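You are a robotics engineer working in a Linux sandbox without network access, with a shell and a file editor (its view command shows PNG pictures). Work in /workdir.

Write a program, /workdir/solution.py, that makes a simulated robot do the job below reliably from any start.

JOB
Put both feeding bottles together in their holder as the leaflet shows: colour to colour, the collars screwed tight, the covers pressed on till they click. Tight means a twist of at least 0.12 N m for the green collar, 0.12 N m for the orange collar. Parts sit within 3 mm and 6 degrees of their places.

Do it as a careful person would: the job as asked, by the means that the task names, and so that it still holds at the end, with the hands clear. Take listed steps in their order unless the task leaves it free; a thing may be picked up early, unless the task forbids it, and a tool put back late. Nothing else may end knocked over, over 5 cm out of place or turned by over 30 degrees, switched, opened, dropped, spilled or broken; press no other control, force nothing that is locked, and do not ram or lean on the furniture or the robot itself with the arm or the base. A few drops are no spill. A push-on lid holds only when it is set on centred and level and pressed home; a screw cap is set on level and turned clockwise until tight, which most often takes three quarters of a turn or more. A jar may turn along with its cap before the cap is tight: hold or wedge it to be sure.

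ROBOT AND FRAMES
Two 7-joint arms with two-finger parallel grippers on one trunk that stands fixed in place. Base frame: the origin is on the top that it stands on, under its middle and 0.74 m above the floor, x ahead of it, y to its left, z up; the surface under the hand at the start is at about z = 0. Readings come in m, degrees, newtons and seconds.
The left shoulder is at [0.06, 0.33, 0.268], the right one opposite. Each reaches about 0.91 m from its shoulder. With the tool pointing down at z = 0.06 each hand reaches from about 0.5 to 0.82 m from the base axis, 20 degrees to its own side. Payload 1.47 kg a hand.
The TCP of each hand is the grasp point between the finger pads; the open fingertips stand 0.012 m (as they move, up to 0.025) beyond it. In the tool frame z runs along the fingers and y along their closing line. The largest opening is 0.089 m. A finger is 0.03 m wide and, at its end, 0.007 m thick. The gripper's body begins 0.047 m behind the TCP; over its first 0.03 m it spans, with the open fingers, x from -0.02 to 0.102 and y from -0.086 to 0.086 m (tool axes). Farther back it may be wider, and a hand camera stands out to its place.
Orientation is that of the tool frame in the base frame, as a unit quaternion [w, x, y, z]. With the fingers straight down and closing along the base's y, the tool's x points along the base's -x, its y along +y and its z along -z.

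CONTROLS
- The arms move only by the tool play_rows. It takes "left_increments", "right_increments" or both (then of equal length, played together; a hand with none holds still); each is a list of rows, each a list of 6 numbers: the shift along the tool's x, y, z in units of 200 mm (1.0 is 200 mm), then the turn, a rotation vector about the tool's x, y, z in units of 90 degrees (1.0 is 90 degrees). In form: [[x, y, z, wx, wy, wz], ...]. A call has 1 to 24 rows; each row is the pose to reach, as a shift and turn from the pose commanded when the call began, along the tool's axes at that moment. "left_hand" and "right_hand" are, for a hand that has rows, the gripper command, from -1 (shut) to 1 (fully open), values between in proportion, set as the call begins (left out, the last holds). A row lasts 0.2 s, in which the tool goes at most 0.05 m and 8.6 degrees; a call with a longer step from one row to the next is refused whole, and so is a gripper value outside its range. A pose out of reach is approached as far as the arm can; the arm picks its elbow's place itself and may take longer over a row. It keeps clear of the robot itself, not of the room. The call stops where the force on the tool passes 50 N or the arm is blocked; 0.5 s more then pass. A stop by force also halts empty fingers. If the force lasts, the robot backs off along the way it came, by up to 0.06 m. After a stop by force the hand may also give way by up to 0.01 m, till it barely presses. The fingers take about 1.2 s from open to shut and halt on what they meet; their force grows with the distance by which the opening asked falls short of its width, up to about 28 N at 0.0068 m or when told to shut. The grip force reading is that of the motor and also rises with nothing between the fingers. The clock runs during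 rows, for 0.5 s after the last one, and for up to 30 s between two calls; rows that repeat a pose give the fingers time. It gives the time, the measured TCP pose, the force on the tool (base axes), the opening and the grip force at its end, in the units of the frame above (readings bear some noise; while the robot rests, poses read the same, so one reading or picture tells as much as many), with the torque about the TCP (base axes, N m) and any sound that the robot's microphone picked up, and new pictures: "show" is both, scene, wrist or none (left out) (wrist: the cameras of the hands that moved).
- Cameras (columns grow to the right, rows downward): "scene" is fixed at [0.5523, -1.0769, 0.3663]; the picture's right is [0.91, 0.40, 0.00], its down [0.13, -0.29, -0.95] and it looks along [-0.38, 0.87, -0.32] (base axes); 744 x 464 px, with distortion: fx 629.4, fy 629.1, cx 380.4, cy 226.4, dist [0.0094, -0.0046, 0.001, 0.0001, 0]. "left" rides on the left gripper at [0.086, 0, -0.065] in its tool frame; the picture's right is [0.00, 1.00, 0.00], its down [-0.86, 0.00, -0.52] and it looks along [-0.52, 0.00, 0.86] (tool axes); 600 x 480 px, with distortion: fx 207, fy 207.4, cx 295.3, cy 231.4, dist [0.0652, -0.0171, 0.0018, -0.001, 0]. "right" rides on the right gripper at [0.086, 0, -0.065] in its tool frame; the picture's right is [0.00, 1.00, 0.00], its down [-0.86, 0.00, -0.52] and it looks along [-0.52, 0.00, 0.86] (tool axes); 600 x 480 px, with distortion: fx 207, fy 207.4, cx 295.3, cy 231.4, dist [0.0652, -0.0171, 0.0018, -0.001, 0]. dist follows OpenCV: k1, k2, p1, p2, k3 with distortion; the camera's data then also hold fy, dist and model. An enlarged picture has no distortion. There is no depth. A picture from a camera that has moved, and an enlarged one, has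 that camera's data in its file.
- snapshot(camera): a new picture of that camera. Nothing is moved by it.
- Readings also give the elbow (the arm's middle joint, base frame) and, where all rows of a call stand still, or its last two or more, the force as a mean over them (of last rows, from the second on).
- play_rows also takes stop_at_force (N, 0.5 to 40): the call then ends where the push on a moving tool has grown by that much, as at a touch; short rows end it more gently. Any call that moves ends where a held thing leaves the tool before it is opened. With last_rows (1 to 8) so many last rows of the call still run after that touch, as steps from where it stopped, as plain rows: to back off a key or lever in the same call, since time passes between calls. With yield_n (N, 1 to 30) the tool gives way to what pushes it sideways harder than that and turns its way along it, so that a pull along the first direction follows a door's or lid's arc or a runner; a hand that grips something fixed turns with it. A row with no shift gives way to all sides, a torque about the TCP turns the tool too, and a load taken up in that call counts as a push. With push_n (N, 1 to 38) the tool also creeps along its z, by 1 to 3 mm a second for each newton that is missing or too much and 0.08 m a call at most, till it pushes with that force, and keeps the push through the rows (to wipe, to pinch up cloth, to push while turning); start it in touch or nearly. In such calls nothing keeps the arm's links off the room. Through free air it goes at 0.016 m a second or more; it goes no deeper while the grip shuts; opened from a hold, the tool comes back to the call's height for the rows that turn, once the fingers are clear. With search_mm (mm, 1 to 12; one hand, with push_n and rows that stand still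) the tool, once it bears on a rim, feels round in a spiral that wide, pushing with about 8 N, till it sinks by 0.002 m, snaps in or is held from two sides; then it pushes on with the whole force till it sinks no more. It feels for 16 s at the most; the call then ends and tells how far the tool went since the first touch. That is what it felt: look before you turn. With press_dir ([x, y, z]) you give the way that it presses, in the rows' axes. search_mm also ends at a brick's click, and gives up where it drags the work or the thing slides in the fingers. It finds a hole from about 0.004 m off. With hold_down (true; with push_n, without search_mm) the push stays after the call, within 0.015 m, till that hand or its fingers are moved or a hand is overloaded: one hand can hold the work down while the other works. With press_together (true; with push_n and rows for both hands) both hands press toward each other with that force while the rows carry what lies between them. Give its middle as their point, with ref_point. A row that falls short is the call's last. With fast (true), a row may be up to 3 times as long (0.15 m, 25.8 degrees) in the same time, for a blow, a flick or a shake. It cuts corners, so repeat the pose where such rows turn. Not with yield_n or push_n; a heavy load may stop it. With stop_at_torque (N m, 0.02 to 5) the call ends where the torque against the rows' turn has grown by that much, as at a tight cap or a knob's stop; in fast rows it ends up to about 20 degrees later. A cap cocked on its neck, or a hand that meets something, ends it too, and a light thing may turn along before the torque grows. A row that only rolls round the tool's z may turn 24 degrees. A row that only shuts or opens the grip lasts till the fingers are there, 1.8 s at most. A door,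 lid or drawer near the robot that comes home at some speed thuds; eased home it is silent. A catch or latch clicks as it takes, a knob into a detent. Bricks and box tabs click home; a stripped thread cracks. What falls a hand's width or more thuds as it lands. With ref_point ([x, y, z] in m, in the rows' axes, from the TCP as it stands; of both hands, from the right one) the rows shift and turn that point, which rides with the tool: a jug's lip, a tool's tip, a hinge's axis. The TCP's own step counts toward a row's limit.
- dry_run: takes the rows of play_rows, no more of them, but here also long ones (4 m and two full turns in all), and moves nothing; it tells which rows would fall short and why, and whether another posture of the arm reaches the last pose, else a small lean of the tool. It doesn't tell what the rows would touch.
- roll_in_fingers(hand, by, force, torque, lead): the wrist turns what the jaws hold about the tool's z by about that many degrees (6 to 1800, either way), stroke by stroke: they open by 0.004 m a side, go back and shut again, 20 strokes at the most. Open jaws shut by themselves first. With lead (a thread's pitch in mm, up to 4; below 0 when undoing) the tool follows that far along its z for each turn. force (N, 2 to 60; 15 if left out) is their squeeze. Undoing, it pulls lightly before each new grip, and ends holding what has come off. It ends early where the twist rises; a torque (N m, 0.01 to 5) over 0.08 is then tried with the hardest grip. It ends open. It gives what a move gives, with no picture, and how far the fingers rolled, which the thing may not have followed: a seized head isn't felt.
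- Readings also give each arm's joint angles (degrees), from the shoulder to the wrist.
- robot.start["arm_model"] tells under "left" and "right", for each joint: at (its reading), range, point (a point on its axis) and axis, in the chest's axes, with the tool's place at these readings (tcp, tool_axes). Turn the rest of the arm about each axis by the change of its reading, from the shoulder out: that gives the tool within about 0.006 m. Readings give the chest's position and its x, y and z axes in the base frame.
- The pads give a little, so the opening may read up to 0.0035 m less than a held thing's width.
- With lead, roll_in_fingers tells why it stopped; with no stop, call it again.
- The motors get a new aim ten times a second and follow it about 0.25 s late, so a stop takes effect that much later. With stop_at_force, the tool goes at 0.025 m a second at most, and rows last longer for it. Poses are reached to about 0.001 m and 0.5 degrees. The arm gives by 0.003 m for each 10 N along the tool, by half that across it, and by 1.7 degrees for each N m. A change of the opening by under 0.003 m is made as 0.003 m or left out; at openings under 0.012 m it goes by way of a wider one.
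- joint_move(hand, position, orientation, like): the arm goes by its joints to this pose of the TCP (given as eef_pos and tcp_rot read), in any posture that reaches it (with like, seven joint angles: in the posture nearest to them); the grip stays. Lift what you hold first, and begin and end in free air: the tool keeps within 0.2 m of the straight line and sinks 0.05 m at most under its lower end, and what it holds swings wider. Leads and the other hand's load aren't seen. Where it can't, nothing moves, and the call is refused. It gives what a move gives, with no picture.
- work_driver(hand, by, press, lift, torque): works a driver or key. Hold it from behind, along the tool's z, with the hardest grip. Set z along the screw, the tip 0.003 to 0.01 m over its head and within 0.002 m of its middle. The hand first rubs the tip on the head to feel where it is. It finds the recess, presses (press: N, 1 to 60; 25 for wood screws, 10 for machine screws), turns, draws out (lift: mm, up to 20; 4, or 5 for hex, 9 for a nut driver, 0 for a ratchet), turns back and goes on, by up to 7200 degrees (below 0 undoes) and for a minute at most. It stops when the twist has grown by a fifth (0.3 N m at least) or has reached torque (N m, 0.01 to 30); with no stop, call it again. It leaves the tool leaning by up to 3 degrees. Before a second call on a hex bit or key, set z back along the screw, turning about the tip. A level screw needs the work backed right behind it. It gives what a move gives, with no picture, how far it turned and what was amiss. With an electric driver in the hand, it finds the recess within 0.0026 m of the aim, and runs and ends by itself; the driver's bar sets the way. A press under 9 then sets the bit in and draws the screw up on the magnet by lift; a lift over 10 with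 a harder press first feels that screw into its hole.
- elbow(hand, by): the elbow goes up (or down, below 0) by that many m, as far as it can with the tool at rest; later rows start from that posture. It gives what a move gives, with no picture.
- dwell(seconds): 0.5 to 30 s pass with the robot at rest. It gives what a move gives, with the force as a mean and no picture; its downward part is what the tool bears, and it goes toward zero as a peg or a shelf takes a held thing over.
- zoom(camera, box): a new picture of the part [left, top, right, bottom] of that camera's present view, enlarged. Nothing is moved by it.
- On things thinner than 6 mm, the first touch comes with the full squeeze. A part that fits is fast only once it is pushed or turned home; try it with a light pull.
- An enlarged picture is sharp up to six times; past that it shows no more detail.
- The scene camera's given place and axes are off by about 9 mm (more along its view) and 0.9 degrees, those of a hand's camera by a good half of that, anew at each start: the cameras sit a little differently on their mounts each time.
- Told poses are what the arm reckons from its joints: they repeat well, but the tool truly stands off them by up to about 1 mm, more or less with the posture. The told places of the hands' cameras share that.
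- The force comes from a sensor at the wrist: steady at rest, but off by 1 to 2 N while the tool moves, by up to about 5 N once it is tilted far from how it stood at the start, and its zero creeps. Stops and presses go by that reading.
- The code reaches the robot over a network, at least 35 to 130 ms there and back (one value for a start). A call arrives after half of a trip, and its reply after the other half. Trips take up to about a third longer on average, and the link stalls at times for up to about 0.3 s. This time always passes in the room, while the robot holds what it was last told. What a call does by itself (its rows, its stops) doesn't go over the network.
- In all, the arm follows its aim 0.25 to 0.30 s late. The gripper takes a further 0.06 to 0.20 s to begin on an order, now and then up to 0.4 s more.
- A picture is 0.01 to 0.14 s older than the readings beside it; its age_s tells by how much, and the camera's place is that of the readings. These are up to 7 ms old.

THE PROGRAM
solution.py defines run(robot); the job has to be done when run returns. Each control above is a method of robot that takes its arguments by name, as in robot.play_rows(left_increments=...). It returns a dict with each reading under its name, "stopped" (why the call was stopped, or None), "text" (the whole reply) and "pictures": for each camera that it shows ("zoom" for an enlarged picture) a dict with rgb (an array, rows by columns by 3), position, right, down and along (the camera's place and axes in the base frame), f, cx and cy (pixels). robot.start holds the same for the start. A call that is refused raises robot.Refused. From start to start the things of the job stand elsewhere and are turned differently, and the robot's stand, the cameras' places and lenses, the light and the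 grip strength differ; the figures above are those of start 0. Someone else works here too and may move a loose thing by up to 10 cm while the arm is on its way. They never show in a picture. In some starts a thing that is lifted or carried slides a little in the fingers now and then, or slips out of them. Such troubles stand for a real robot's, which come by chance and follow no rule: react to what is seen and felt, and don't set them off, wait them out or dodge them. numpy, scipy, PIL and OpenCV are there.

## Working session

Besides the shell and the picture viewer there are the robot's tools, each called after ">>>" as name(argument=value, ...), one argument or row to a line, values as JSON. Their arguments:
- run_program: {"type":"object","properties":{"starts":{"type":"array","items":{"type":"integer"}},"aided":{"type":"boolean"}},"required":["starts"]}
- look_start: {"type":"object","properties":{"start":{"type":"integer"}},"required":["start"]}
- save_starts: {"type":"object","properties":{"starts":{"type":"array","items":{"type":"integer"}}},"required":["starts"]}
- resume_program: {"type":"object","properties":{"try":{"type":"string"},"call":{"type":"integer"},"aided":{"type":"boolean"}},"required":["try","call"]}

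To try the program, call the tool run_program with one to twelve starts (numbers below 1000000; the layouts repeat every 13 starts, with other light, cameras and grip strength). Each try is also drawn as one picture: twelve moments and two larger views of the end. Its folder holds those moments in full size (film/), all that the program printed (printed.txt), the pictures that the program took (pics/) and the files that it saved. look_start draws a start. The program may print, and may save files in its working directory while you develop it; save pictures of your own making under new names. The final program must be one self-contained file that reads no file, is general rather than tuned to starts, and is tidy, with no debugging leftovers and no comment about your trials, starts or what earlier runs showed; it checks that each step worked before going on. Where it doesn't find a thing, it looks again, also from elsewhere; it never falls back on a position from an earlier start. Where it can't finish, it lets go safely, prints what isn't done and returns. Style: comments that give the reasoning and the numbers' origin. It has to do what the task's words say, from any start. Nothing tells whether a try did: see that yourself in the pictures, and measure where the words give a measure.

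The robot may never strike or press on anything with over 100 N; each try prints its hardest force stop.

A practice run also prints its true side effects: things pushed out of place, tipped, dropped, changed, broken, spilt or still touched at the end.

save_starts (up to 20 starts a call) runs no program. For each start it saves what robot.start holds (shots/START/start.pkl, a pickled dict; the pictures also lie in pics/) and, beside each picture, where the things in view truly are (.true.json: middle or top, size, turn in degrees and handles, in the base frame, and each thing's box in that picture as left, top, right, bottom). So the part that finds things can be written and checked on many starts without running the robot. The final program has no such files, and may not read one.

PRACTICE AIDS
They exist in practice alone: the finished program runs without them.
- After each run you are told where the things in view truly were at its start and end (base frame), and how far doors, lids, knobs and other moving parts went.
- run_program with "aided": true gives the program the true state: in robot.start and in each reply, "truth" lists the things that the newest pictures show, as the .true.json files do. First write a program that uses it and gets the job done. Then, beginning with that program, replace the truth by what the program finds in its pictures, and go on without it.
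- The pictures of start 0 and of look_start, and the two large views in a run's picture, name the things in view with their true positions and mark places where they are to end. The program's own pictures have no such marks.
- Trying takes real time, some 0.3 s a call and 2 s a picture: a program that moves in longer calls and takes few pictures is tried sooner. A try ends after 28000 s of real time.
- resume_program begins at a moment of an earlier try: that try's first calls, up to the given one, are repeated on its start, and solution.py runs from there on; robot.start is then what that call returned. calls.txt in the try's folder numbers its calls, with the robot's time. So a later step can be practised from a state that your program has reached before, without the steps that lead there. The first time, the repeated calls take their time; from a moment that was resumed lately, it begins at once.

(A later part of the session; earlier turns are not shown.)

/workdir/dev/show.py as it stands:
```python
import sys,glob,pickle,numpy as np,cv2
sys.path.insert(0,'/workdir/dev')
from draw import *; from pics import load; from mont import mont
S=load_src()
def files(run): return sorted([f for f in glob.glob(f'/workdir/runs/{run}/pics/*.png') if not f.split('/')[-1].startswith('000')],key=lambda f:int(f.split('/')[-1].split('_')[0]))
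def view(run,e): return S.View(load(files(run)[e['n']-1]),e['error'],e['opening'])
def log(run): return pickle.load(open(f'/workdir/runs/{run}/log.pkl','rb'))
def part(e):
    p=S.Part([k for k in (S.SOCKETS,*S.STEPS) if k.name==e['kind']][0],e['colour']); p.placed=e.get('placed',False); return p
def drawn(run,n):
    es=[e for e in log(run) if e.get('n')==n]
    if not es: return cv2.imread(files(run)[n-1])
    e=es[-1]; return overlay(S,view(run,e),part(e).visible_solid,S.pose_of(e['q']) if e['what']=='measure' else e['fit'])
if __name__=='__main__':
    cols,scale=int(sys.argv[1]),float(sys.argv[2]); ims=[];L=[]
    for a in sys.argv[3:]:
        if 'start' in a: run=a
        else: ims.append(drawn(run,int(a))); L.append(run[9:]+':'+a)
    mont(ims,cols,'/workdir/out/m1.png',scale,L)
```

```bash
cd /workdir; cat src/g_handle.py; cat dev/t20.py
```

```text
# ---------------------------------------------------------------- picking and placing

def tipped(tilt):
    return pose_of(np.zeros(3), turn([0, tilt, 0]))


def span_of(points, tool, width, rises=(0,)):
    """How far apart the fingers must be to clear the points, at that pose and at these heights over it."""
    x, y, z = np.concatenate([apply(np.linalg.inv(raised(tool, rise)), points) for rise in rises]).T
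    return 2 * np.abs(y[(np.abs(x) < 0.017) & (z < fingertip(width))]).max(initial=0)


# The tool's pose in the room and in the part's frame, the part's width there, the opening to come with,
# and whether the part can be righted from this hold.
Grasp = namedtuple("Grasp", "cost tool hold width opening rights")


class Handler(Scout):
    """Picks parts up, sets them down and sets them in their places."""

    def __init__(self, robot):
        super().__init__(robot)
        self.outline = None     # of the held part, as it looked when it was gripped
        self.width = 0          # the opening at that time
        self.exact = False      # whether the hold is known well enough to set the part in its place

    def seat_of(self, part):
        """Where the part is to go, and how far over that it waits for a look at what is below."""
        below = [other for other in self.room.stack(part.colour) if other is not part]
        top = max(other.position[2] + other.solid.height for other in below)
        # The camera has to see past the part in the hand.
        gap = {BOTTLES: 0.065, TEATS: 0.045}.get(part.kind, 0.03)
        return at_height(below[-1].position, part.kind.seat), top + gap - part.kind.seat

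    def seat_hold(self, part, hold):
        """The hold at which the part is let go, counted from its seat."""
        if part.kind is VENTS:
            # Fingers round the flange must stop over the bottle's rim.
            lowest = part.kind.seat + apply(hold, hand_points(part.kind.width)[:12])[:, 2].min()
            return raised(hold, max(RIM + 0.002 - lowest, 0))
        # A squashed teat stops on the vent tube's 10 mm boss, and a push would only shift it in the fingers.
        # Let go there, it springs round and slides down.
        return raised(hold, 0.0105) if part.kind is TEATS else hold

    def seat_yaw(self, part, hold, cramped):
        seat, wait = self.seat_of(part)
        but = self.room.stack(part.colour)[1:] + [part]
        return self.choose_yaw(seat, self.seat_hold(part, hold), wait, part.kind.width + 0.016, but, 0.004, cramped)

    def lower(self, pose, guarded, force):
        """Down to the pose, the last stretch slowly and ending at a touch. Returns how far it stayed above."""
        height = self.arm.pose()[2, 3] - pose[2, 3]
        if height > guarded + 0.005:
            self.arm.move([raised(pose, height - 0.005), raised(pose, guarded)], length=0.03)
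        stopped = self.arm.play([pose], length=0.005, stop_at_force=force)["stopped"]
        if stopped and "force" not in stopped:
            raise Trouble(stopped)
        return self.arm.pose()[2, 3] - pose[2, 3]

    def look_in_hand(self):
        solid = self.held.solid
        middle = apply(self.arm.pose() @ np.linalg.inv(self.hold), solid.height / 2 * UP)
        return self.arm.look_closely(middle, max(2 * solid.radius, solid.height) + 0.035)

    def close_on(self, part, width):
        """Grips the part where it is that wide. Soft ones too are gripped hard: they spring back, and slip less."""
        before = self.arm.opening
        self.arm.grip(0)
        if not (self.arm.holds() and width * part.kind.squash - 0.008 < self.arm.opening < width + 0.008):
            self.arm.grip(before)
            raise Trouble(f"the fingers missed the {part}")
        self.held, self.width, part.pose = part, self.arm.opening, None

    def plan_pick(self, part):
        """How to take a standing part: (hold, rise, yaw, opening, whether that hold suits its seat too), or None."""
        kind, second_best = part.kind, None
        for cramped, margin, slack in ((False, 0.005, 0.02), (False, 0.001, 0.01), (True, 0.001, 0.01)):
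            # The part keeps its lean in the fingers, so the lean has to suit both ends of the way.
            # Leaning backward lifts the camera off the leaflet.
            for lean in LEANS + (-10, -20, -30):
                hold, opening = kind.hold(lean), 2 * part.solid.radius + slack
                rise = max(HOVER - part.position[2] - hold[2, 3], part.solid.height - kind.tips + 0.03)
                yaw = self.choose_yaw(part.position, hold, rise, opening, [part], margin, cramped)
                if yaw is not None:
                    if self.seat_yaw(part, hold, cramped) is not None:
                        return hold, rise, yaw, opening, True
                    second_best = second_best or (hold, rise, yaw, opening, False)
        return second_best

    def pick_standing(self, part, plan):
        kind = part.kind
        hold, rise, yaw, opening, self.exact = plan
        self.travel(raised(hand_at(part.position, yaw, hold), rise), opening)
        self.measure(part)
        if self.lower(hand_at(part.position, yaw, hold), part.solid.height - kind.tips + 0.01, 6) > 0.002:
            raise Trouble(f"the fingers met something at the {part}")
        self.measure(part, 0.008)
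        # Closing centres and squares the part between the pads; along them it stays where it was seen.
        standing = hand_at(part.position, yaw, np.eye(4))
        self.close_on(part, kind.width)
        self.hold = hold
        view = self.look_in_hand()
        seen = np.linalg.inv(standing) @ view.tool
        self.hold = pose_of(seen[:3, 3] * [1, 0, 1], turn([0, np.degrees(np.arcsin(-seen[2, 0])), 0]) @ DOWN)
        self.outline = Outline(view, part.solid, view.tool @ np.linalg.inv(self.hold), kind.squash)
        self.draw_off(standing)

    def draw_off(self, pose):
        """Frees the held part from what it stood in or on at that pose."""
        part, way, foot = self.held, [self.arm.pose()], pose[:3, 3]
        if 0 < tilt_of(pose) < 30:
            # One that stands aslant leans on something, and is drawn off it along its own axis.
            way.append(pose_of(0.03 * pose[:3, 2]) @ way[0])
        # On a stack, a squashed part may clamp what is under it; a sideways move would then tip the holder over.
        stack = min(map(self.room.stack, COLOURS), key=lambda stack: apart(stack[0].position, foot))
        may_clamp = part.kind.squash < 1 and foot[2] > RIM - 0.02 and apart(stack[0].position, foot) < 0.025
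        if may_clamp:
            way.append(at_least(way[-1], way[0][2, 3] + 0.06))
        if len(way) > 1:
            self.arm.play(way[1:], length=0.01)
        if may_clamp:
            top = stack[-1]
            views = [self.look_at(top, 0.012)]
            if fit_standing(views, top.visible_solid, top.position, 0.008, self.hider(stack))[1] < SEEN + 0.1:
                self.arm.play(way[-2::-1], length=0.005, stop_at_force=5)
                self.let_go(0.016, 0.06)
                raise Trouble(f"the {top} came along with the {part}")

    def check_hold(self):
        """Sees whether the part has slid or swung in the fingers since it was gripped, and takes that in."""
        view, kind = self.look_in_hand(), self.held.kind
        pose = view.tool @ np.linalg.inv(self.hold)
        slides = np.arange(-0.002, 0.016, 0.00025)
        scores = edge_score([view], self.outline, pose, -slides[:, None] * UP)
        best = (scores - 5 * np.abs(slides)).argmax()
        # Between flat pads a part can only shift in their plane and swing about the line they close on.
        pivot, line = pose_of((kind.tips + 0.008) * UP), np.arange(-0.014, 0.0141, 0.001)
        shifts = np.array([(x, 0, z) for x in line for z in line]) @ pose[:3, :3].T
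        tries = []
        for swing in range(-24, 25, 4):
            swung = pose @ pivot @ tipped(swing) @ np.linalg.inv(pivot)
            found = edge_score([view], self.outline, swung, shifts, 0.7 * MM) - 3 * np.linalg.norm(shifts, axis=1)
            tries.append((found.max() - abs(swing) / 300, pose_of(shifts[found.argmax()]) @ swung))
        free = fit_edges([view], self.outline, max(tries, key=lambda item: item[0])[1], [0.003, 0.001, 0.003, 1, 4, 0])
        free_score = edge_score([view], self.outline, free)[0]
        if max(free_score, scores[best]) < SEEN * 0.7:
            self.exact = False
            raise Trouble(f"the {self.held} is not in the fingers as it was")
        if scores[best] > 0.8 * free_score:
            self.hold = raised(self.hold, slides[best] * (abs(slides[best]) > 0.0006))
        else:
            self.hold = np.linalg.inv(free) @ view.tool
            # One picture fixes a long part's pose well enough, but not a short one's.
            self.exact = kind in (BOTTLES, VENTS)

    def put(self, part):
        """Sets the held part in its place and lets go."""
        kind = part.kind
        yaw = self.seat_yaw(part, self.hold, False)
        yaw = self.seat_yaw(part, self.hold, True) if yaw is None else yaw
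        if yaw is None:
            self.exact = False
            return
        seat, wait = self.seat_of(part)
        self.travel(raised(hand_at(seat, yaw, self.hold), wait))
        self.check_stack(part.colour)
        self.check_hold()
        if not self.exact:
            return
        seat = self.seat_of(part)[0]
        goal = hand_at(seat, yaw, self.seat_hold(part, self.hold))
        try:
            self.insert(kind, goal)
        except Dropped:
            # So near its seat, a part that leaves the fingers has most likely just arrived early.
            if self.arm.pose()[2, 3] > goal[2, 3] + 0.02:
                raise
        self.let_go(0.016, part.solid.height - kind.tips + 0.02)
        part.pose, part.placed, part.doubted, part.turned, part.clicked = pose_of(seat), True, True, 0, False
        self.check_stack(part.colour)
        part.left_at = None

    def insert(self, kind, goal):
        """Lowers the held part until it is caught so that it can be let go."""
        # The slow stretch begins a little over where the part first comes close to what is below.
        guarded = {BOTTLES: 0.036, VENTS: 0.02, TEATS: 0.012, COLLARS: 0.02, COVERS: 0.015}[kind]
        short = self.lower(raised(goal, -0.0005), guarded, 5)
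        if short > 0.0035 and kind in (BOTTLES, COLLARS, COVERS):
            # These fit with half a millimetre to spare, so the hand may have to feel its way in.
            self.arm.push_down(8 if kind is BOTTLES else 5, search_mm=4)
            short = self.arm.pose()[2, 3] - goal[2, 3]
        # The short parts cannot fall off from here, and a teat drawn back would pull the vent tube along.
        if short > 0.012 and kind in (BOTTLES, VENTS):
            self.arm.lift(self.seat_of(self.held)[1] - short)
            self.exact = kind is VENTS
            raise Trouble(f"the {self.held} caught {short / MM:.0f} mm above its seat")

    def let_go(self, wider, rise):
        part = self.held
        part.left_at = apply(self.arm.pose() @ np.linalg.inv(self.hold), part.kind.anchors[-1] * UP)
        full_width = self.width / part.kind.squash
        if part.kind.squash < 1:
            # A squashed part springs back slowly; until it has, the fingers stay close so that it cannot tip.
            self.arm.grip(full_width + 0.002)
            self.arm.call("dwell", seconds=1.5)
        self.arm.grip(min(full_width + wider, OPEN))
        self.held, part.astray = None, True
        self.arm.lift(max(rise, 0.04))

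    # ------------------------------------------------------------ parts that have fallen over

    def resting(self, part, hold, tilt):
        """The hold's pose over a spot of table on which the part, so tilted, just touches; None if the hand cannot."""
        lowest = apply(tipped(tilt), part.solid.skin)[:, 2].min()
        pose = raised(tipped(tilt) @ hold, -lowest)
        lift = max(0.003 - apply(pose, hand_points(2 * part.solid.radius + 0.02))[:, 2].min(), 0)
        # Beyond 60 degrees of lean the wrist comes down among the things on the table.
        return raised(pose, lift) if lift < 0.008 and -pose[2, 2] > 0.49 else None

    def standing_up(self, part, hold):
        """The pose for setting the part on its foot, as nearly upright as the hold allows, or None."""
        tilts = sorted(range(-part.kind.topples, part.kind.topples + 1, 2), key=abs) if part.kind is not VENTS else ()
        return next((pose for pose in (self.resting(part, hold, tilt) for tilt in tilts) if pose is not None), None)

    def lying_down(self, part, hold):
        poses = [self.resting(part, hold, sign * part.kind.lying) for sign in (-1, 1)]
        return next((pose for pose in poses if pose is not None), None)

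    def grasps_of_fallen(self, part, pose, waist, roll=0):
        """Ways to take a part that lies so across that waist; `roll` tips the hand to one side."""
        kind, tilt, side = part.kind, tilt_of(pose), bearing(pose[:3, 2])
        height, radius = waist
        width = kind.width if tilt < 30 else 2 * radius
        shell, is_flange = part.solid.shell, kind is VENTS and radius > 0.01
        if tilt > 172:
            frames = [(yaw, 180, 0) for yaw in range(0, 360, 20)]
        else:
            # The pads close across the axis. Taken askew, a part turns between them as they close, but a disc does not.
            frames = [(side + back + skew, sign * tilt, abs(skew)) for back, sign in ((0, 1), (180, -1))
                      for skew in (0, 15, -15, 30, -30, 45, -45)[:3 if is_flange else None]]
        for yaw, signed, skew in frames:
            frame = pose_of(apply(pose, height * UP), turn(yaw * UP)) @ tipped(signed)
            frame = frame @ pose_of(-height * UP, turn(roll * UP))
            for lean in range(-48, 43, 6):
                hold = kind.hold(lean - signed) if tilt < 30 else side_hold(height, radius, lean - signed)
                # The fingers reach only as far round the part as the table lets them.
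                tips = apply(frame @ hold, hand_points(width + 0.014 * bool(roll))[:12])
                back = max(0.003 - tips[:, 2].min(), 0)
                hold = hold @ pose_of(back / (frame @ hold)[2, 2] * UP)
                opening = max(span_of(apply(pose, shell), frame @ hold, width, (0, 0.015, 0.03, 0.045)), width) + 0.013
                if back > 0.006 or opening > OPEN or tilt >= 30 and span_of(shell, hold, width) > width + 0.003:
                    continue
                if kind is VENTS:
                    # A vent tube cannot stand: held by its flange from above, it goes straight into its bottle.
                    rights = is_flange and not skew and 0 <= lean - signed <= 52
                else:
                    rights = self.standing_up(part, hold) is not None
                if rights or self.lying_down(part, hold) is not None:
                    # A hold that stands the part up with little tilt left is worth a stronger lean.
                    steep = max(abs(wrap(lean - signed)) - 36, 0) / 12 if rights else 10
                    yield Grasp(abs(lean) / 30 + skew / 10 + steep, frame @ hold, hold, width, opening, rights)

    def cost_of_grasp(self, part, grasp, place=np.eye(4)):
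        tool = place @ grasp.tool
        cost = self.cost_of(tool, 0.1, grasp.opening, apply(tool, fingertip(grasp.width) * UP), [part], 0.002)
        return np.inf if cost is None else cost + grasp.cost

    def choose_grasp(self, part):
        """A grasp within reach that rights the fallen part, or else one by which it can be laid somewhere better."""
        ways = [(waist, roll) for roll in (0, 18, -18) for waist in part.kind.waists]
        # After two misses the next way comes first.
        first = part.misses // 2 % len(ways)
        for waist, roll in ways[first:] + ways[:first]:
            grasps = self.grasps_of_fallen(part, part.pose, waist, roll)
            options = [(self.cost_of_grasp(part, grasp), grasp) for grasp in grasps]
            grasps = [grasp for cost, grasp in sorted(options, key=lambda option: option[0]) if cost < np.inf]
            righting, plain = ([grasp for grasp in grasps if grasp.rights == wanted] for wanted in (True, False))
            for grasp in righting[:25] + plain[:30]:
                if self.can_reach(grasp.tool, 0.1):
                    return grasp
        return None

    def pick_fallen(self, part, grasp):
        pose = part.pose
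        part.misses += 1
        self.travel(raised(grasp.tool, 0.1), grasp.opening)
        if self.lower(grasp.tool, 2 * part.solid.radius + 0.005, 6) > 0.005:
            raise Trouble(f"the fingers met something at the fallen {part}")
        self.hold = grasp.hold @ np.linalg.inv(grasp.tool) @ self.arm.pose()
        self.close_on(part, grasp.width)
        self.exact, part.misses = False, 0
        self.draw_off(pose)
        if grasp.rights and part.kind is VENTS:
            self.find_vent_in_hand()

    def find_vent_in_hand(self):
        """Sees how the vent tube hangs; its flange may have cocked between the pads."""
        view, flange = self.look_in_hand(), VENTS.waists[0, 0] * UP
        poses = [view.tool @ np.linalg.inv(self.hold) @ pose_of(flange, turn([cock, 0, 0])) @ pose_of(-flange)
                 for cock in range(-32, 33, 2)]
        pose = max(poses, key=lambda pose: edge_score([view], VENT, pose, blur=1.5 * MM)[0])
        pose = fit_edges([view], VENT, pose, [0.003, 0.003, 0.003, 3, 3, 0])
        self.hold, self.outline = np.linalg.inv(pose) @ view.tool, Outline(view, VENT, pose)
        self.exact = edge_score([view], VENT, pose)[0] > SEEN and abs(self.hold[2, 1]) < 0.3

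    def shut_hands_at(self, part, point):
        """The handiest poses in which the shut fingertips get down to that point of the part."""
        tips, hands = hand_points(0)[:12], []
        for yaw, lean, roll in product(range(0, 360, 15), range(-24, 49, 12), range(-48, 49, 16)):
            turned = turn(yaw * UP) @ turn([roll, lean, 0]) @ DOWN
            points = tips @ turned.T
            tool = pose_of(point - points[points[:, 2] < points[:, 2].min() + MM].mean(0), turned)
            cost = self.cost_of(tool, 0.1, 0, point, [part], 0.0015) if elbow_room(tool) > 0 else None
            hands += [] if cost is None else [(cost + np.hypot(lean, roll) / 60, tool)]
        return [tool for _, tool in sorted(hands, key=lambda item: item[0])[:40]]

    def choose_shove(self, part, middle):
        """The shut hand's poses behind the part and at the end of a shove, and the part's shift; or None."""
        shell, inside = apply(part.pose, part.solid.shell), self.survey.table_top()
        # A part that lies on the table cannot climb the 8 mm plates; one that lies on them can slide off.
        shell = shell[shell[:, 2] > min(middle[2] - part.solid.radius, 0.008) + 0.004]

        def room_at(shift):
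            """How far the part would be from the tall things and the arm's foot, which keep the hand off."""
            return min(self.room.clearance(at_height(middle + shift, 0.06), [part]), apart(middle + shift, BASE) - 0.09)

        def lets_pass(shift):
            return self.room.clearance(shell + shift, [part]) > -0.003 and inside[cell_of(middle + 1.5 * shift)]

        def is_free(tool, but):
            points = self.swept([raised(tool, z) for z in (0, 0.02, 0.05)], 0)
            return min(self.room.clearance(points, but), points[..., 2].min()) > 0.0015

        hands, shoves = self.shut_hands_at(part, middle), []
        for step in (0.008 * heading(angle) for angle in range(0, 360, 15)):
            shifts = list(takewhile(lets_pass, (count * step for count in range(1, 12))))
            for tool in hands if shifts and max(map(room_at, shifts)) > room_at(0) else ():
                # A face that overhangs wedges the part down, so the foremost corner should be as low as its middle.
                fingers = apply(tool, hand_points(0)[:24])
                overhang = fingers[(fingers @ (unit(step) - 0.3 * UP)).argmax(), 2] - middle[2]
                # The stroke begins just behind the part, or over the thin end of one that tapers.
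                starts = ((above, pose_of((above - overhang) * UP - back * step) @ tool)
                          for above in np.arange(0, overhang + 0.007, 0.006) for back in range(2, 7))
                above, start = next((item for item in starts if is_free(item[1], [])), (0, None))
                for shift in shifts if start is not None else ():
                    end = pose_of(shift + step / 2) @ start
                    if not is_free(end, [part]):
                        break
                    shoves.append(((room_at(shift) - room_at(0)) * (1 if above < 0.007 else 0.3), start, end, shift))
        for gain, start, end, shift in sorted(shoves, key=lambda shove: -shove[0])[:40]:
            if gain > 0.001 and self.can_reach(start, 0.1) and self.can_reach(end, 0.1):
                return start, end, shift
        return None

    def shove_out(self, part):
        """Where the fingers cannot get round a part, their shut tips shove it to where they can."""
        middle = apply(part.pose, np.median(part.kind.anchors) * UP)
        # A bottle that stands would only be knocked over.
        shove = self.choose_shove(part, middle) if part.kind is not BOTTLES or tilt_of(part.pose) > 30 else None
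        if shove is None:
            raise Trouble(f"no way to take the {part}")
        start, end, shift = shove
        self.travel(raised(start, 0.1), 0)
        if self.lower(start, 2 * part.solid.radius, 4) > 0.005:
            raise Trouble(f"the fingers met something behind the {part}")
        part.left_at = apply(part.pose, part.kind.anchors[-1] * UP) + shift
        part.pose, part.astray = None, True
        self.arm.play([end], length=0.005, stop_at_force=5)
        self.arm.lift(0.1)

    def free_spots(self):
        """Bare spots well inside the table's edges where the arm moves freely, the roomy and near ones first."""
        bare = self.survey.likeness([("table", 0, 0, 44, 1)], 0)
        inside = cv2.distanceTransform(self.survey.table_top().astype(np.uint8), cv2.DIST_L2, 5) * CELL
        spots = []
        for spot in (BASE + r * heading(a) for r in np.arange(0.22, 0.56, 0.04) for a in range(-36, 76, 8)):
            room = self.room.clearance(np.array([spot + 0.1 * UP, spot]))
            if bare[cell_of(spot)] > 0.85 and room > 0.045 and inside[cell_of(spot)] > 0.06:
                merit = 3 * min(room, 0.11) + 3 * min(inside[cell_of(spot)], 0.13) - apart(spot, self.arm.pose()[:3, 3])
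                spots.append((merit, spot))
        return [spot for _, spot in sorted(spots, key=lambda item: -item[0])]

    def set_down(self, part):
        """Stands the held part on a free spot; where the hold does not allow that, lays it there ready for it."""
        pose = self.standing_up(part, self.hold)
        stands = pose is not None
        pose = pose if stands else self.lying_down(part, self.hold)
        if pose is None:
            raise Trouble(f"the {part} cannot be set down as it is held")
        pose = pose_of(-at_height(apply(pose @ np.linalg.inv(self.hold), part.solid.height / 2 * UP), 0)) @ pose
        resting, opening = pose @ np.linalg.inv(self.hold), 2 * part.solid.radius + 0.02
        # A part that is laid down has to be taken up once more, and the spot must suit that grasp as well.
        grasps = [] if stands else self.grasps_of_fallen(part, resting, part.kind.waists[0])
        again = sorted(grasps, key=lambda grasp: grasp.cost)[:1]
        options = []
        for rank, spot in enumerate(self.free_spots()[:16]):
            for yaw in bearing(spot - BASE) + np.arange(-150, 151, 30):
                place = hand_at(spot, yaw, np.eye(4))
                cost = self.cost_of(place @ pose, 0.1, opening, spot, [], 0.01)
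                if cost is not None and self.room.clearance(apply(place @ resting, part.solid.skin)) > 0.02:
                    cost += sum(self.cost_of_grasp(part, grasp, place) for grasp in again)
                    options.append((cost + rank / 10, place))
        for _, place in sorted(options, key=lambda option: option[0])[:30]:
            if all(self.can_reach(place @ tool, 0.1) for tool in [pose] + [grasp.tool for grasp in again]):
                break
        else:
            raise Trouble(f"no free spot for the {part}")
        # The part may hang lower in the fingers than is known, so all of the way down is felt.
        self.travel(raised(place @ pose, 0.06))
        self.lower(raised(place @ pose, -0.002), 0.06, 4)
        self.let_go(0.024, 0.1)
        if not stands:
            self.snags.append(place @ pose)     # should it have to be laid down again, then not in the same way
import sys,glob,pickle,numpy as np
sys.path.insert(0,'/workdir/dev')
from show import *
from multiprocessing import Pool
ORDER=(S.SOCKETS,*S.STEPS)
FOOT={'bottle':[.008],'vent tube':[.032],'teat':[.123],'collar':[.115,.110],'cover':[.128,.126]}
def truth_ok(e,kind,pos):
    for t in e['truth']:
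        if t['name'].endswith(kind.name) and S.apart(t['centre'],pos)<0.004 and t['tilt']<6 and abs(t['foot_top_z'][0]-pos[2])<0.004: return True
    return False
def one(run):
    try: L=log(run)
    except Exception: return []
    sv=[e for e in L if e['what']=='survey'][0]
    table=S.table_colour([view(run,v) for v in sv['views'][:5]])
    out=[]
    for e in L:
        if e['what']!='measure' or not e['placed'] or not e['truth']: continue
        k=[k for k in ORDER if k.name==e['kind']][0]; i=ORDER.index(k); v=view(run,e)
        for kind in ORDER[max(i,1):i+2]:
            p=S.Part(kind,e['colour']); p.placed=True
            pos=e['q'] if kind is k else S.at_height(e['q'],kind.seat)
            if kind is not k and truth_ok(e,kind,pos): continue
            q,s=S.fit_standing([v],p.visible_solid,pos,0.002)
            colour=S.colour_maps(v,table)[p.hue]
            pts=q+kind.paint[kind.paint[:,2]>max(p.visible_solid.above,0)]
            seen=v.sees(pts); px=v.project(pts)[None]
            w=S.sample(np.maximum(colour,v.rgb.max(-1)<250).astype(np.float32),px)[0]*seen
            share=float(w@S.sample(colour,px)[0]/max(w.sum(),len(pts)/3))
            out.append((kind.name,kind is k,truth_ok(e,kind,pos),float(s),share,S.apart(q,pos),run,e['n']))
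    return out
if __name__=='__main__':
    runs=[r.split('/')[-1] for pat in sys.argv[1:] for r in sorted(glob.glob(f'/workdir/runs/{pat}*'))]
    with Pool(4) as P: R=sum(P.map(one,runs),[])
    pickle.dump(R,open('/workdir/out/t20.pkl','wb'))
    for kind in FOOT:
        for label,sel in (('right',lambda r:r[2]),('wrong',lambda r:not r[2] and r[1]),('absent',lambda r:not r[1])):
            a=np.array([r[3:5] for r in R if r[0]==kind and sel(r)])
            if len(a): print(f'{kind:10}{label:7}n={len(a):4} score',np.round(np.percentile(a[:,0],[0,2,50,98,100]),2),'colour',np.round(np.percentile(a[:,1],[0,2,50,98,100]),2))
```

```bash
cd /workdir; cat src/e_room.py src/h_fasten.py src/i_run.py
```

```text
# ---------------------------------------------------------------- the things and the room they take

class Kind:
    """What all parts of one kind share. Lengths are given in mm; heights on the part count from its foot."""

    def __init__(self, name, solid, marks, colour=None, paint=(), anchors=(), waists=(), lying=90, topples=0,
                 foot=0, seat=0, tips=0, width=0, squash=1):
        self.name, self.solid = name, solid
        self.marks = marks                          # for a bottle's colour, how it looks from above
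        self.colour = colour                        # its own colour, where that is not the bottle's
        self.paint = solid.surface(paint)           # points that have that colour
        self.anchors = np.array(anchors) * MM       # heights round which it gathers
        self.waists = np.array(waists) * MM         # (height, radius) where it is taken if it has fallen, best first
        self.lying = lying                          # its tilt when it lies on its side
        self.topples = topples                      # a tilt from which it surely falls back on its foot
        self.foot = foot * MM                       # height of its foot where it waits
        self.seat = seat * MM                       # height of its foot once it is set on
        self.tips = tips * MM                       # how far down the fingertips go on it
        self.width = width * MM                     # how wide it is between the pads there
        self.squash = squash                        # the share of its width that a soft part keeps in the grip

    def hold(self, lean):
        """The tool's pose in the part's frame. When it leans, the fingertips' low corner keeps their height."""
        sine = np.sin(np.radians(lean))
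        tips = pose_of([-0.018 * sine, 0, self.tips + 0.015 * abs(sine)], turn([0, lean, 0]) @ DOWN)
        return tips @ pose_of([0, 0, -fingertip(self.width * self.squash)])


def side_hold(height, radius, lean):
    """The tool's pose in the frame of a part that it takes across a waist, at any angle to its axis."""
    beyond = 0.012 if radius > 0.025 else 0.007
    return pose_of(height * UP, turn([0, lean, 0]) @ DOWN) @ pose_of((beyond - fingertip(2 * radius)) * UP)


# Seats add up from the socket's floor at 8 mm. `topples` is about half the angle at which a part balances.
SOCKETS = Kind("socket", SOCKET, lambda colour: SOCKET_MARKS)
BOTTLES = Kind("bottle", BOTTLE, lambda colour: BOTTLE_MARKS, paint=(11, 14, 77, 79), anchors=(12, 45, 78),
               waists=((60, 26.1), (30, 26.1), (105, 18)), topples=6, seat=8, tips=56, width=52.2)
VENTS = Kind("vent tube", VENT, lambda colour: VENT_MARKS, "blue", paint=(40, 70, 76, 84, 90, 96), anchors=(86,),
             waists=((89.5, 17.5), (42, 4), (20, 4)), lying=81, foot=8, seat=32, tips=78, width=35)
TEATS = Kind("teat", TEAT, lambda colour: TEAT_MARKS, "orange", paint=(2, 6, 12, 18, 24, 36), anchors=(12,),
             waists=((2, 17.5), (38, 6.2)), lying=109, topples=32, seat=123, tips=4.2, width=26.5, squash=0.7)
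COLLARS = Kind("collar", COLLAR, collar_marks, paint=(4, 9, 14, 19), anchors=(11,),
               waists=((8, 23.3),), topples=36, seat=115, tips=3, width=46.6)
COVERS = Kind("cover", COVER, cover_marks, paint=(6, 16, 26, 36, 43), anchors=(21,),
              waists=((7, 24.6),), lying=97, topples=26, seat=128, tips=3, width=49.4, squash=0.86)
STEPS = (BOTTLES, VENTS, TEATS, COLLARS, COVERS)
COLOURS = ("green", "orange")
RIM, COLLAR_TIGHT, COVER_HOME = 0.120, 0.110, 0.126
THREAD_PITCH, THREAD_TURNS = 0.003, 540


class Part:
    """What is known of one part, and how far the work on it has got."""

    def __init__(self, kind, colour):
        self.kind, self.colour, self.solid = kind, colour, kind.solid
        self.pose = None                # None while its place is unknown or it is in the hand
        self.placed = kind is SOCKETS
        self.astray = False             # it may have fallen, so it need not be standing
        self.left_at = None             # where the hand let go of it, until it has been seen there
        self.doubted = False            # it is set on, but has yet to be seen sitting right
        self.misses = 0                 # how often in a row the hand has failed to take it where it fell
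        self.turned = 0                 # how far a collar has been screwed on
        self.clicked = False            # a cover has been heard to snap on
        self.fastened = False

    def __str__(self):
        if self.kind in (SOCKETS, VENTS, TEATS):
            return f"{self.kind.name} of the {self.colour} bottle"
        return f"{self.colour} {self.kind.name}"

    @property
    def position(self):
        return self.pose[:3, 3]

    @property
    def done(self):
        return self.fastened if self.kind in (COLLARS, COVERS) else self.placed

    @property
    def hue(self):
        return self.kind.colour or self.colour

    @property
    def visible_solid(self):
        """Socket and bottle hide the lower end of what stands in them."""
        covered = {BOTTLES: 30, VENTS: 87}
        return self.solid.upper(covered[self.kind]) if self.placed and self.kind in covered else self.solid

    def posts(self):
        """Upright cylinders (x, y, radius, top) that together contain the part."""
        if tilt_of(self.pose) < 5:
            # None is so thin that it could slip between the points that stand for the hand.
            return [(*self.position[:2], max(r, 0.01), self.position[2] + z) for r, z in self.solid.profile[1:]]
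        heights = np.linspace(0, self.solid.height, int(self.solid.height / 0.008))
        radii = self.solid.radius_at(heights) + 0.002
        return [(x, y, r, z + r) for (x, y, z), r in zip(apply(self.pose, heights[:, None] * UP), radii)]


class Pile:
    """Parts one on another, in a frame on the table under them; stands in for a Solid."""

    def __init__(self, parts):
        self.layers = [(part.visible_solid, part.position[2] * UP) for part in parts]

    def edges(self, eye):
        found = []
        for index, (solid, foot) in enumerate(self.layers):
            points, directions = solid.edges(eye - foot)
            points, free = points + foot, np.ones(len(points), bool)
            for upper, its_foot in self.layers[index + 1:]:
                free &= ~upper.hides(eye - its_foot, points - its_foot)
            found.append((points[free], directions[free]))
        return tuple(map(np.concatenate, zip(*found)))


class Room:
    """Where everything stands, as far as it is known."""

    def __init__(self):
        self.parts = {(kind, colour): Part(kind, colour) for kind in (SOCKETS, *STEPS) for colour in COLOURS}
        self.leaflet = None
        self.pegs = []          # of the drying stand

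    def standing(self, but=()):
        return [part for part in self.parts.values() if part.pose is not None and part not in but]

    def stack(self, colour):
        """The socket of that colour's bottle and what is on it, from the bottom up."""
        return [part for part in self.parts.values() if part.colour == colour and part.placed]

    def move_stack(self, colour, position):
        for part in self.stack(colour):
            part.pose = pose_of(at_height(position, 0 if part.pose is None else part.position[2]))

    def clearance(self, points, but=()):
        """How near the points come to any thing (a lower bound)."""
        posts = [post for part in self.standing(but) for post in part.posts()] + [(*BASE[:2], 0.05, 0.2)]
        posts += [(*peg[:2], radius, top) for peg in self.pegs for radius, top in ((0.008, 0.044), (0.036, 0.008))]
        sockets = [part.position for part in self.standing(but) if part.kind is SOCKETS]
        if len(sockets) == 2:
            posts += [(*place[:2], 0.046, 0.008) for place in np.linspace(*sockets, 5)]
        posts, points = np.array(posts), points.reshape(-1, 3)
        off = np.hypot(points[:, :1] - posts[:, 0], points[:, 1:2] - posts[:, 1]) - posts[:, 2]
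        nearest = np.maximum(off, points[:, 2:] - posts[:, 3]).min()
        if self.leaflet is not None:
            # The leaflet's place is known to about 8 mm across its edge and 20 mm along it.
            x, y, z = apply(np.linalg.inv(self.leaflet), points).T
            before = (LEAFLET_DEPTH * z - LEAFLET_HEIGHT * y) / np.hypot(LEAFLET_DEPTH, LEAFLET_HEIGHT)
            sides = [np.abs(x) - LEAFLET_WIDTH / 2 - 0.02, before - 0.006, y - LEAFLET_DEPTH - 0.02, z - LEAFLET_HEIGHT]
            nearest = min(nearest, np.max(sides, axis=0).min())
        return nearest

    def hides(self, eye, points, but=()):
        hidden = leaflet_hides(self.leaflet, eye, points)
        middle = points.mean(0) if len(points) else eye
        for part in self.standing(but):
            # Only a part near the line of sight is worth the test.
            if np.linalg.norm(np.cross(part.position - eye, unit(middle - eye))) < 0.09 + part.solid.height:
                to_part = np.linalg.inv(part.pose)
                hidden |= part.solid.hides(apply(to_part, eye), apply(to_part, points))
        return hidden


# ---------------------------------------------------------------- screwing and pressing

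TIGHT = 0.16            # N m: the 0.12 asked for, and a margin for the sensor
MOST_TWIST = 0.3        # a stroke ends here, to spare the thread


class Fitter(Handler):
    """Fastens the parts that have been set on."""

    def choose_sweep(self, collar, opening):
        """A hold on the collar, and the yaws between which the hand can turn it in one stroke."""
        position, but = at_height(collar.position, COLLAR_TIGHT), self.room.stack(collar.colour)
        side, options = bearing(position - BASE), []
        for lean in LEANS[:5]:
            poses = {twist: hand_at(position, side + twist, COLLARS.hold(lean)) for twist in range(-120, 121, 10)}
            free = [twist for twist, pose in poses.items()
                    if self.room.clearance(self.swept([pose, raised(pose, 0.05)], opening), but) > 0.008]
            for first, span in ((first, span) for first in free for span in (160, 120, 90, 60, 40)):
                twists = range(first, first - span - 1, -10)
                if all(twist in free for twist in twists):
                    cramped = any(is_cramped(poses[twist]) for twist in twists)
                    merit = span - abs(2 * first - span) / 4 - 3 * lean - 150 * cramped
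                    options.append((merit, lean, side + first, span, [poses[twist] for twist in twists[::2]]))
        for _, lean, first, span, poses in sorted(options, key=lambda option: -option[0])[:60]:
            way = self.route(raised(poses[0], 0.06))
            if way is not None and self.arm.reaches(way + poses):
                return COLLARS.hold(lean), first, first - span
        raise Trouble(f"no room to turn the {collar}")

    def twist(self, axis):
        """The wrist's torque about the upright line through that point; clockwise turning makes it positive."""
        state = self.arm.state
        return state["right_wrist_torque"][2] + np.cross(self.arm.pose()[:3, 3] - axis, state["right_ft_force"])[2]

    def stroke(self, axis, angle, push, opening):
        """Grips the collar, turns it clockwise while pressing it down, and lets go. Returns angle and twist."""
        self.arm.grip(0)
        if not self.arm.holds() or abs(self.arm.opening - COLLARS.width) > 0.004:
            self.arm.grip(opening)
            raise Trouble("the fingers missed the collar")
        start = self.arm.pose()
        about, count = pose_of(at_height(axis, 0)), min(int(np.ceil(angle / (8 if angle > 45 else 4))), 22)
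        poses = [about @ pose_of(np.zeros(3), turn(-angle * i / count * UP)) @ np.linalg.inv(about) @ start
                 for i in range(1, count + 1)]
        # Still rows come first, so that the push has built up when the turn begins.
        reply = self.arm.push_down(push, [start] * min(24 - count, 6) + poses, stop_at_torque=MOST_TWIST)
        turned, loaded = -wrap(bearing(self.arm.pose()[:3, 0]) - bearing(start[:3, 0])), self.twist(axis)
        self.arm.grip(opening)
        # After a stop the arm slackens at once, so the reading no longer shows the twist.
        return turned, MOST_TWIST if "torque grew" in (reply["stopped"] or "") else loaded - self.twist(axis)

    def screw(self, collar):
        """Only friction in the socket holds the bottle: 0.012 to 0.016 N m for each newton that presses it down."""
        opening = 2 * COLLAR.radius + 0.014
        hold, first, last = self.choose_sweep(collar, opening)
        self.travel(raised(hand_at(collar.position, first, hold), 0.06), opening)
        self.check_stack(collar.colour)
        if self.lower(hand_at(collar.position, first, hold), 0.03, 6) > 0.002:
            raise Trouble(f"the fingers met something at the {collar}")
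        # 7 N holds the bottle against the free thread's 0.03 N m. Over its last 25 degrees the thread drags
        # and the bottle may turn along, so only a firmer stroke counts as proof.
        twist = 0
        for push in [7] * 24 + [14, 17, 20, 14, 20]:
            left = THREAD_TURNS + 10 - collar.turned
            if push == 7 and (left < 5 or twist > TIGHT):
                continue
            turned, twist = self.stroke(collar.position, min(first - last, left if push == 7 else 40), push, opening)
            collar.turned += turned
            foot = max(COLLARS.seat - THREAD_PITCH * collar.turned / 360, COLLAR_TIGHT)
            collar.pose = pose_of(at_height(collar.position, foot))
            if push > 7 and twist > TIGHT:
                break
            # The arm gave by 0.3 mm a newton, and its aim is still that much too deep.
            now, place = bearing(self.arm.pose()[:3, 0]), collar.position + 0.0003 * push * UP
            yaws = np.linspace(now, now + wrap(first - now), int(abs(wrap(first - now)) / 15) + 2)[1:]
            stopped = self.arm.play([hand_at(place, yaw, hold) for yaw in yaws], 0.07, 16, fast=True)["stopped"]
            if stopped:
                raise Trouble(stopped)
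        self.arm.lift(0.065)
        if twist <= TIGHT:
            raise Trouble(f"the {collar} does not get tight")
        collar.pose = pose_of(at_height(collar.position, COLLAR_TIGHT))
        self.check_stack(collar.colour)
        collar.fastened = True
        print(f"The {collar} is tight, at {twist:.2f} N m.")

    def press(self, cover):
        """Presses on the cover's flat top with the shut fingertips: a grip on its sides would slide."""
        but = self.room.stack(cover.colour)
        for cramped, lean in ((cramped, lean) for cramped in (False, True) for lean in LEANS):
            # A leaning hand touches with the fingertips' low corner.
            corner = pose_of([-0.013 * bool(lean), 0, -fingertip(0)])
            hold = pose_of(COVER.height * UP, turn([0, lean, 0]) @ DOWN) @ corner
            yaw = self.choose_yaw(cover.position, hold, 0.04, 0, but, 0.004, cramped)
            if yaw is not None:
                break
        else:
            raise Trouble(f"no way to press the {cover}")
        self.travel(raised(hand_at(cover.position, yaw, hold), 0.04), 0)
        self.check_stack(cover.colour)
        clicks = self.arm.clicks
        if self.lower(raised(hand_at(cover.position, yaw, hold), -0.008), 0.015, 4) < 0.001:
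            raise Trouble(f"the fingers did not meet the {cover}")
        self.arm.push_down(30)
        self.arm.lift(0.055)
        cover.clicked |= self.arm.clicks > clicks
        if not cover.clicked:
            raise Trouble(f"the {cover} did not click")
        cover.pose = pose_of(at_height(cover.position, COVER_HOME))
        self.check_stack(cover.colour)
        cover.fastened = True
        print(f"The {cover} has clicked on.")


# ---------------------------------------------------------------- the job

# A picture with nothing usable in it can make a fit break down; that counts as a step gone wrong too.
FAILURES = (Trouble, ValueError, cv2.error)


class Job(Fitter):
    """Decides what to do next, and what to do when that fails."""

    def prepare(self):
        """Finds the things and calibrates the camera, looking again from elsewhere if need be."""
        self.park_left_arm()
        for attempt in range(4):
            try:
                self.look_round(12 * attempt)
                collars = [self.room.parts[COLLARS, colour] for colour in COLOURS]
                collars = [collar for collar in collars if collar.pose is not None]
                if not collars or self.room.parts[SOCKETS, "green"].pose is None:
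                    raise Trouble("the holder or the collars are not to be seen")
                # The hand can circle the collar that is farthest from the arm's foot best.
                return self.calibrate_camera(max(collars, key=lambda collar: apart(collar.position, BASE)))
            except FAILURES as trouble:
                last = trouble
        raise last

    def advance(self, part):
        """Does the next thing that brings the part nearer to being done."""
        self.raise_elbow()
        if self.held:
            return self.put(part) if self.held is part and self.exact else self.set_down(self.held)
        if part.placed:
            return self.screw(part) if part.kind is COLLARS else self.press(part)
        if part.left_at is not None:
            point, part.left_at = part.left_at, None
            if not self.inspect(part, point):
                raise Trouble(f"the {part} is not where it was let go")
        if part.pose is None:
            self.search_for(part)
        if self.is_seated(part):
            part.pose, part.placed, part.doubted = pose_of(self.seat_of(part)[0]), True, True
        elif tilt_of(part.pose) == 0 and (plan := self.plan_pick(part)):
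            self.pick_standing(part, plan)
        elif tilt_of(part.pose) > 0 and (grasp := self.choose_grasp(part)):
            self.pick_fallen(part, grasp)
        else:
            self.shove_out(part)

    def is_seated(self, part):
        """Whether a part has come to rest on its seat by itself."""
        half = part.solid.height / 2 * UP
        off = apply(part.pose, half) - self.seat_of(part)[0] - half
        # A collar on the neck has caught the thread and would lift the bottle; the grip that turns it squares it.
        slant, sunk = (12, 0.007) if part.kind is COLLARS else (5, 0.0035)
        return np.hypot(off[0], off[1]) < 0.004 and -sunk < off[2] < 0.0035 and tilt_of(part.pose) < slant

    def recover(self, part, count):
        """Gets the hand clear after a step went wrong, and looks at how things stand now."""
        self.arm.call("dwell", seconds=1.5)     # time for the fingers to close in if they are empty
        if self.held and self.arm.holds():
            self.exact &= abs(self.arm.opening - self.width) < 0.005
            if not self.exact and count < 3:
                return
        else:
            if self.arm.holds():
                self.arm.grip(min(self.arm.opening + 0.014, OPEN))
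            if self.held:
                self.held.astray, self.held = True, None
            if not part.placed and (part.astray or count > 1):
                part.pose, part.astray = None, True
        if part.left_at is None:
            self.look_round(10 * (count % 3))
            if self.held and not self.holder_seen:
                # The part in the hand covers much of each picture.
                self.set_down(self.held)
                self.look_round()

    def due(self, colours):
        """The first part in the leaflet's order that is not done, or None."""
        parts = (self.room.parts[kind, colour] for kind in STEPS for colour in colours)
        return next((part for part in parts if not part.done), None)

    def work(self):
        """Goes through the leaflet's steps. A bottle that cannot be finished does not hold up the other."""
        colours, steps, troubles, trouble = list(COLOURS), Counter(), Counter(), None
        while part := self.due(colours):
            steps[part] += 1
            try:
                if trouble:
                    self.recover(part, troubles[part])
                else:
                    self.advance(part)
                trouble = None
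            except FAILURES as new:
                trouble = str(new)
                print(f"Trouble with the {part}: {trouble}.")
                troubles[part] += 1
                self.snags.append(self.arm.pose())
            # A part takes three steps at the most, and some six more each time it falls.
            if steps[part] > 36 and not part.done:
                print(f"Giving up on the {part}.")
                colours.remove(part.colour)

    def withdraw(self):
        """Leaves nothing in the hand, and takes the hand clear."""
        for attempt in range(3):
            try:
                if self.held and attempt < 2:
                    self.set_down(self.held)
                elif self.held:
                    # With no free spot to be had, the part is let go where it first touches down.
                    self.lower(raised(self.arm.pose(), 0.03 - self.arm.pose()[2, 3]), 1, 4)
                    self.let_go(0.024, 0.1)
                return self.go_home()
            except FAILURES:
                self.held = self.held if self.arm.holds() else None


def run(robot):
    job = Job(robot)
    try:
        job.prepare()
        job.work()
    except FAILURES as trouble:
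        print(f"Cannot begin: {trouble}.")
    job.withdraw()
    undone = [str(part) for part in job.room.parts.values() if not part.done]
    print("Not done: " + ", ".join(undone) + "." if undone else "Both bottles are put together.")
```

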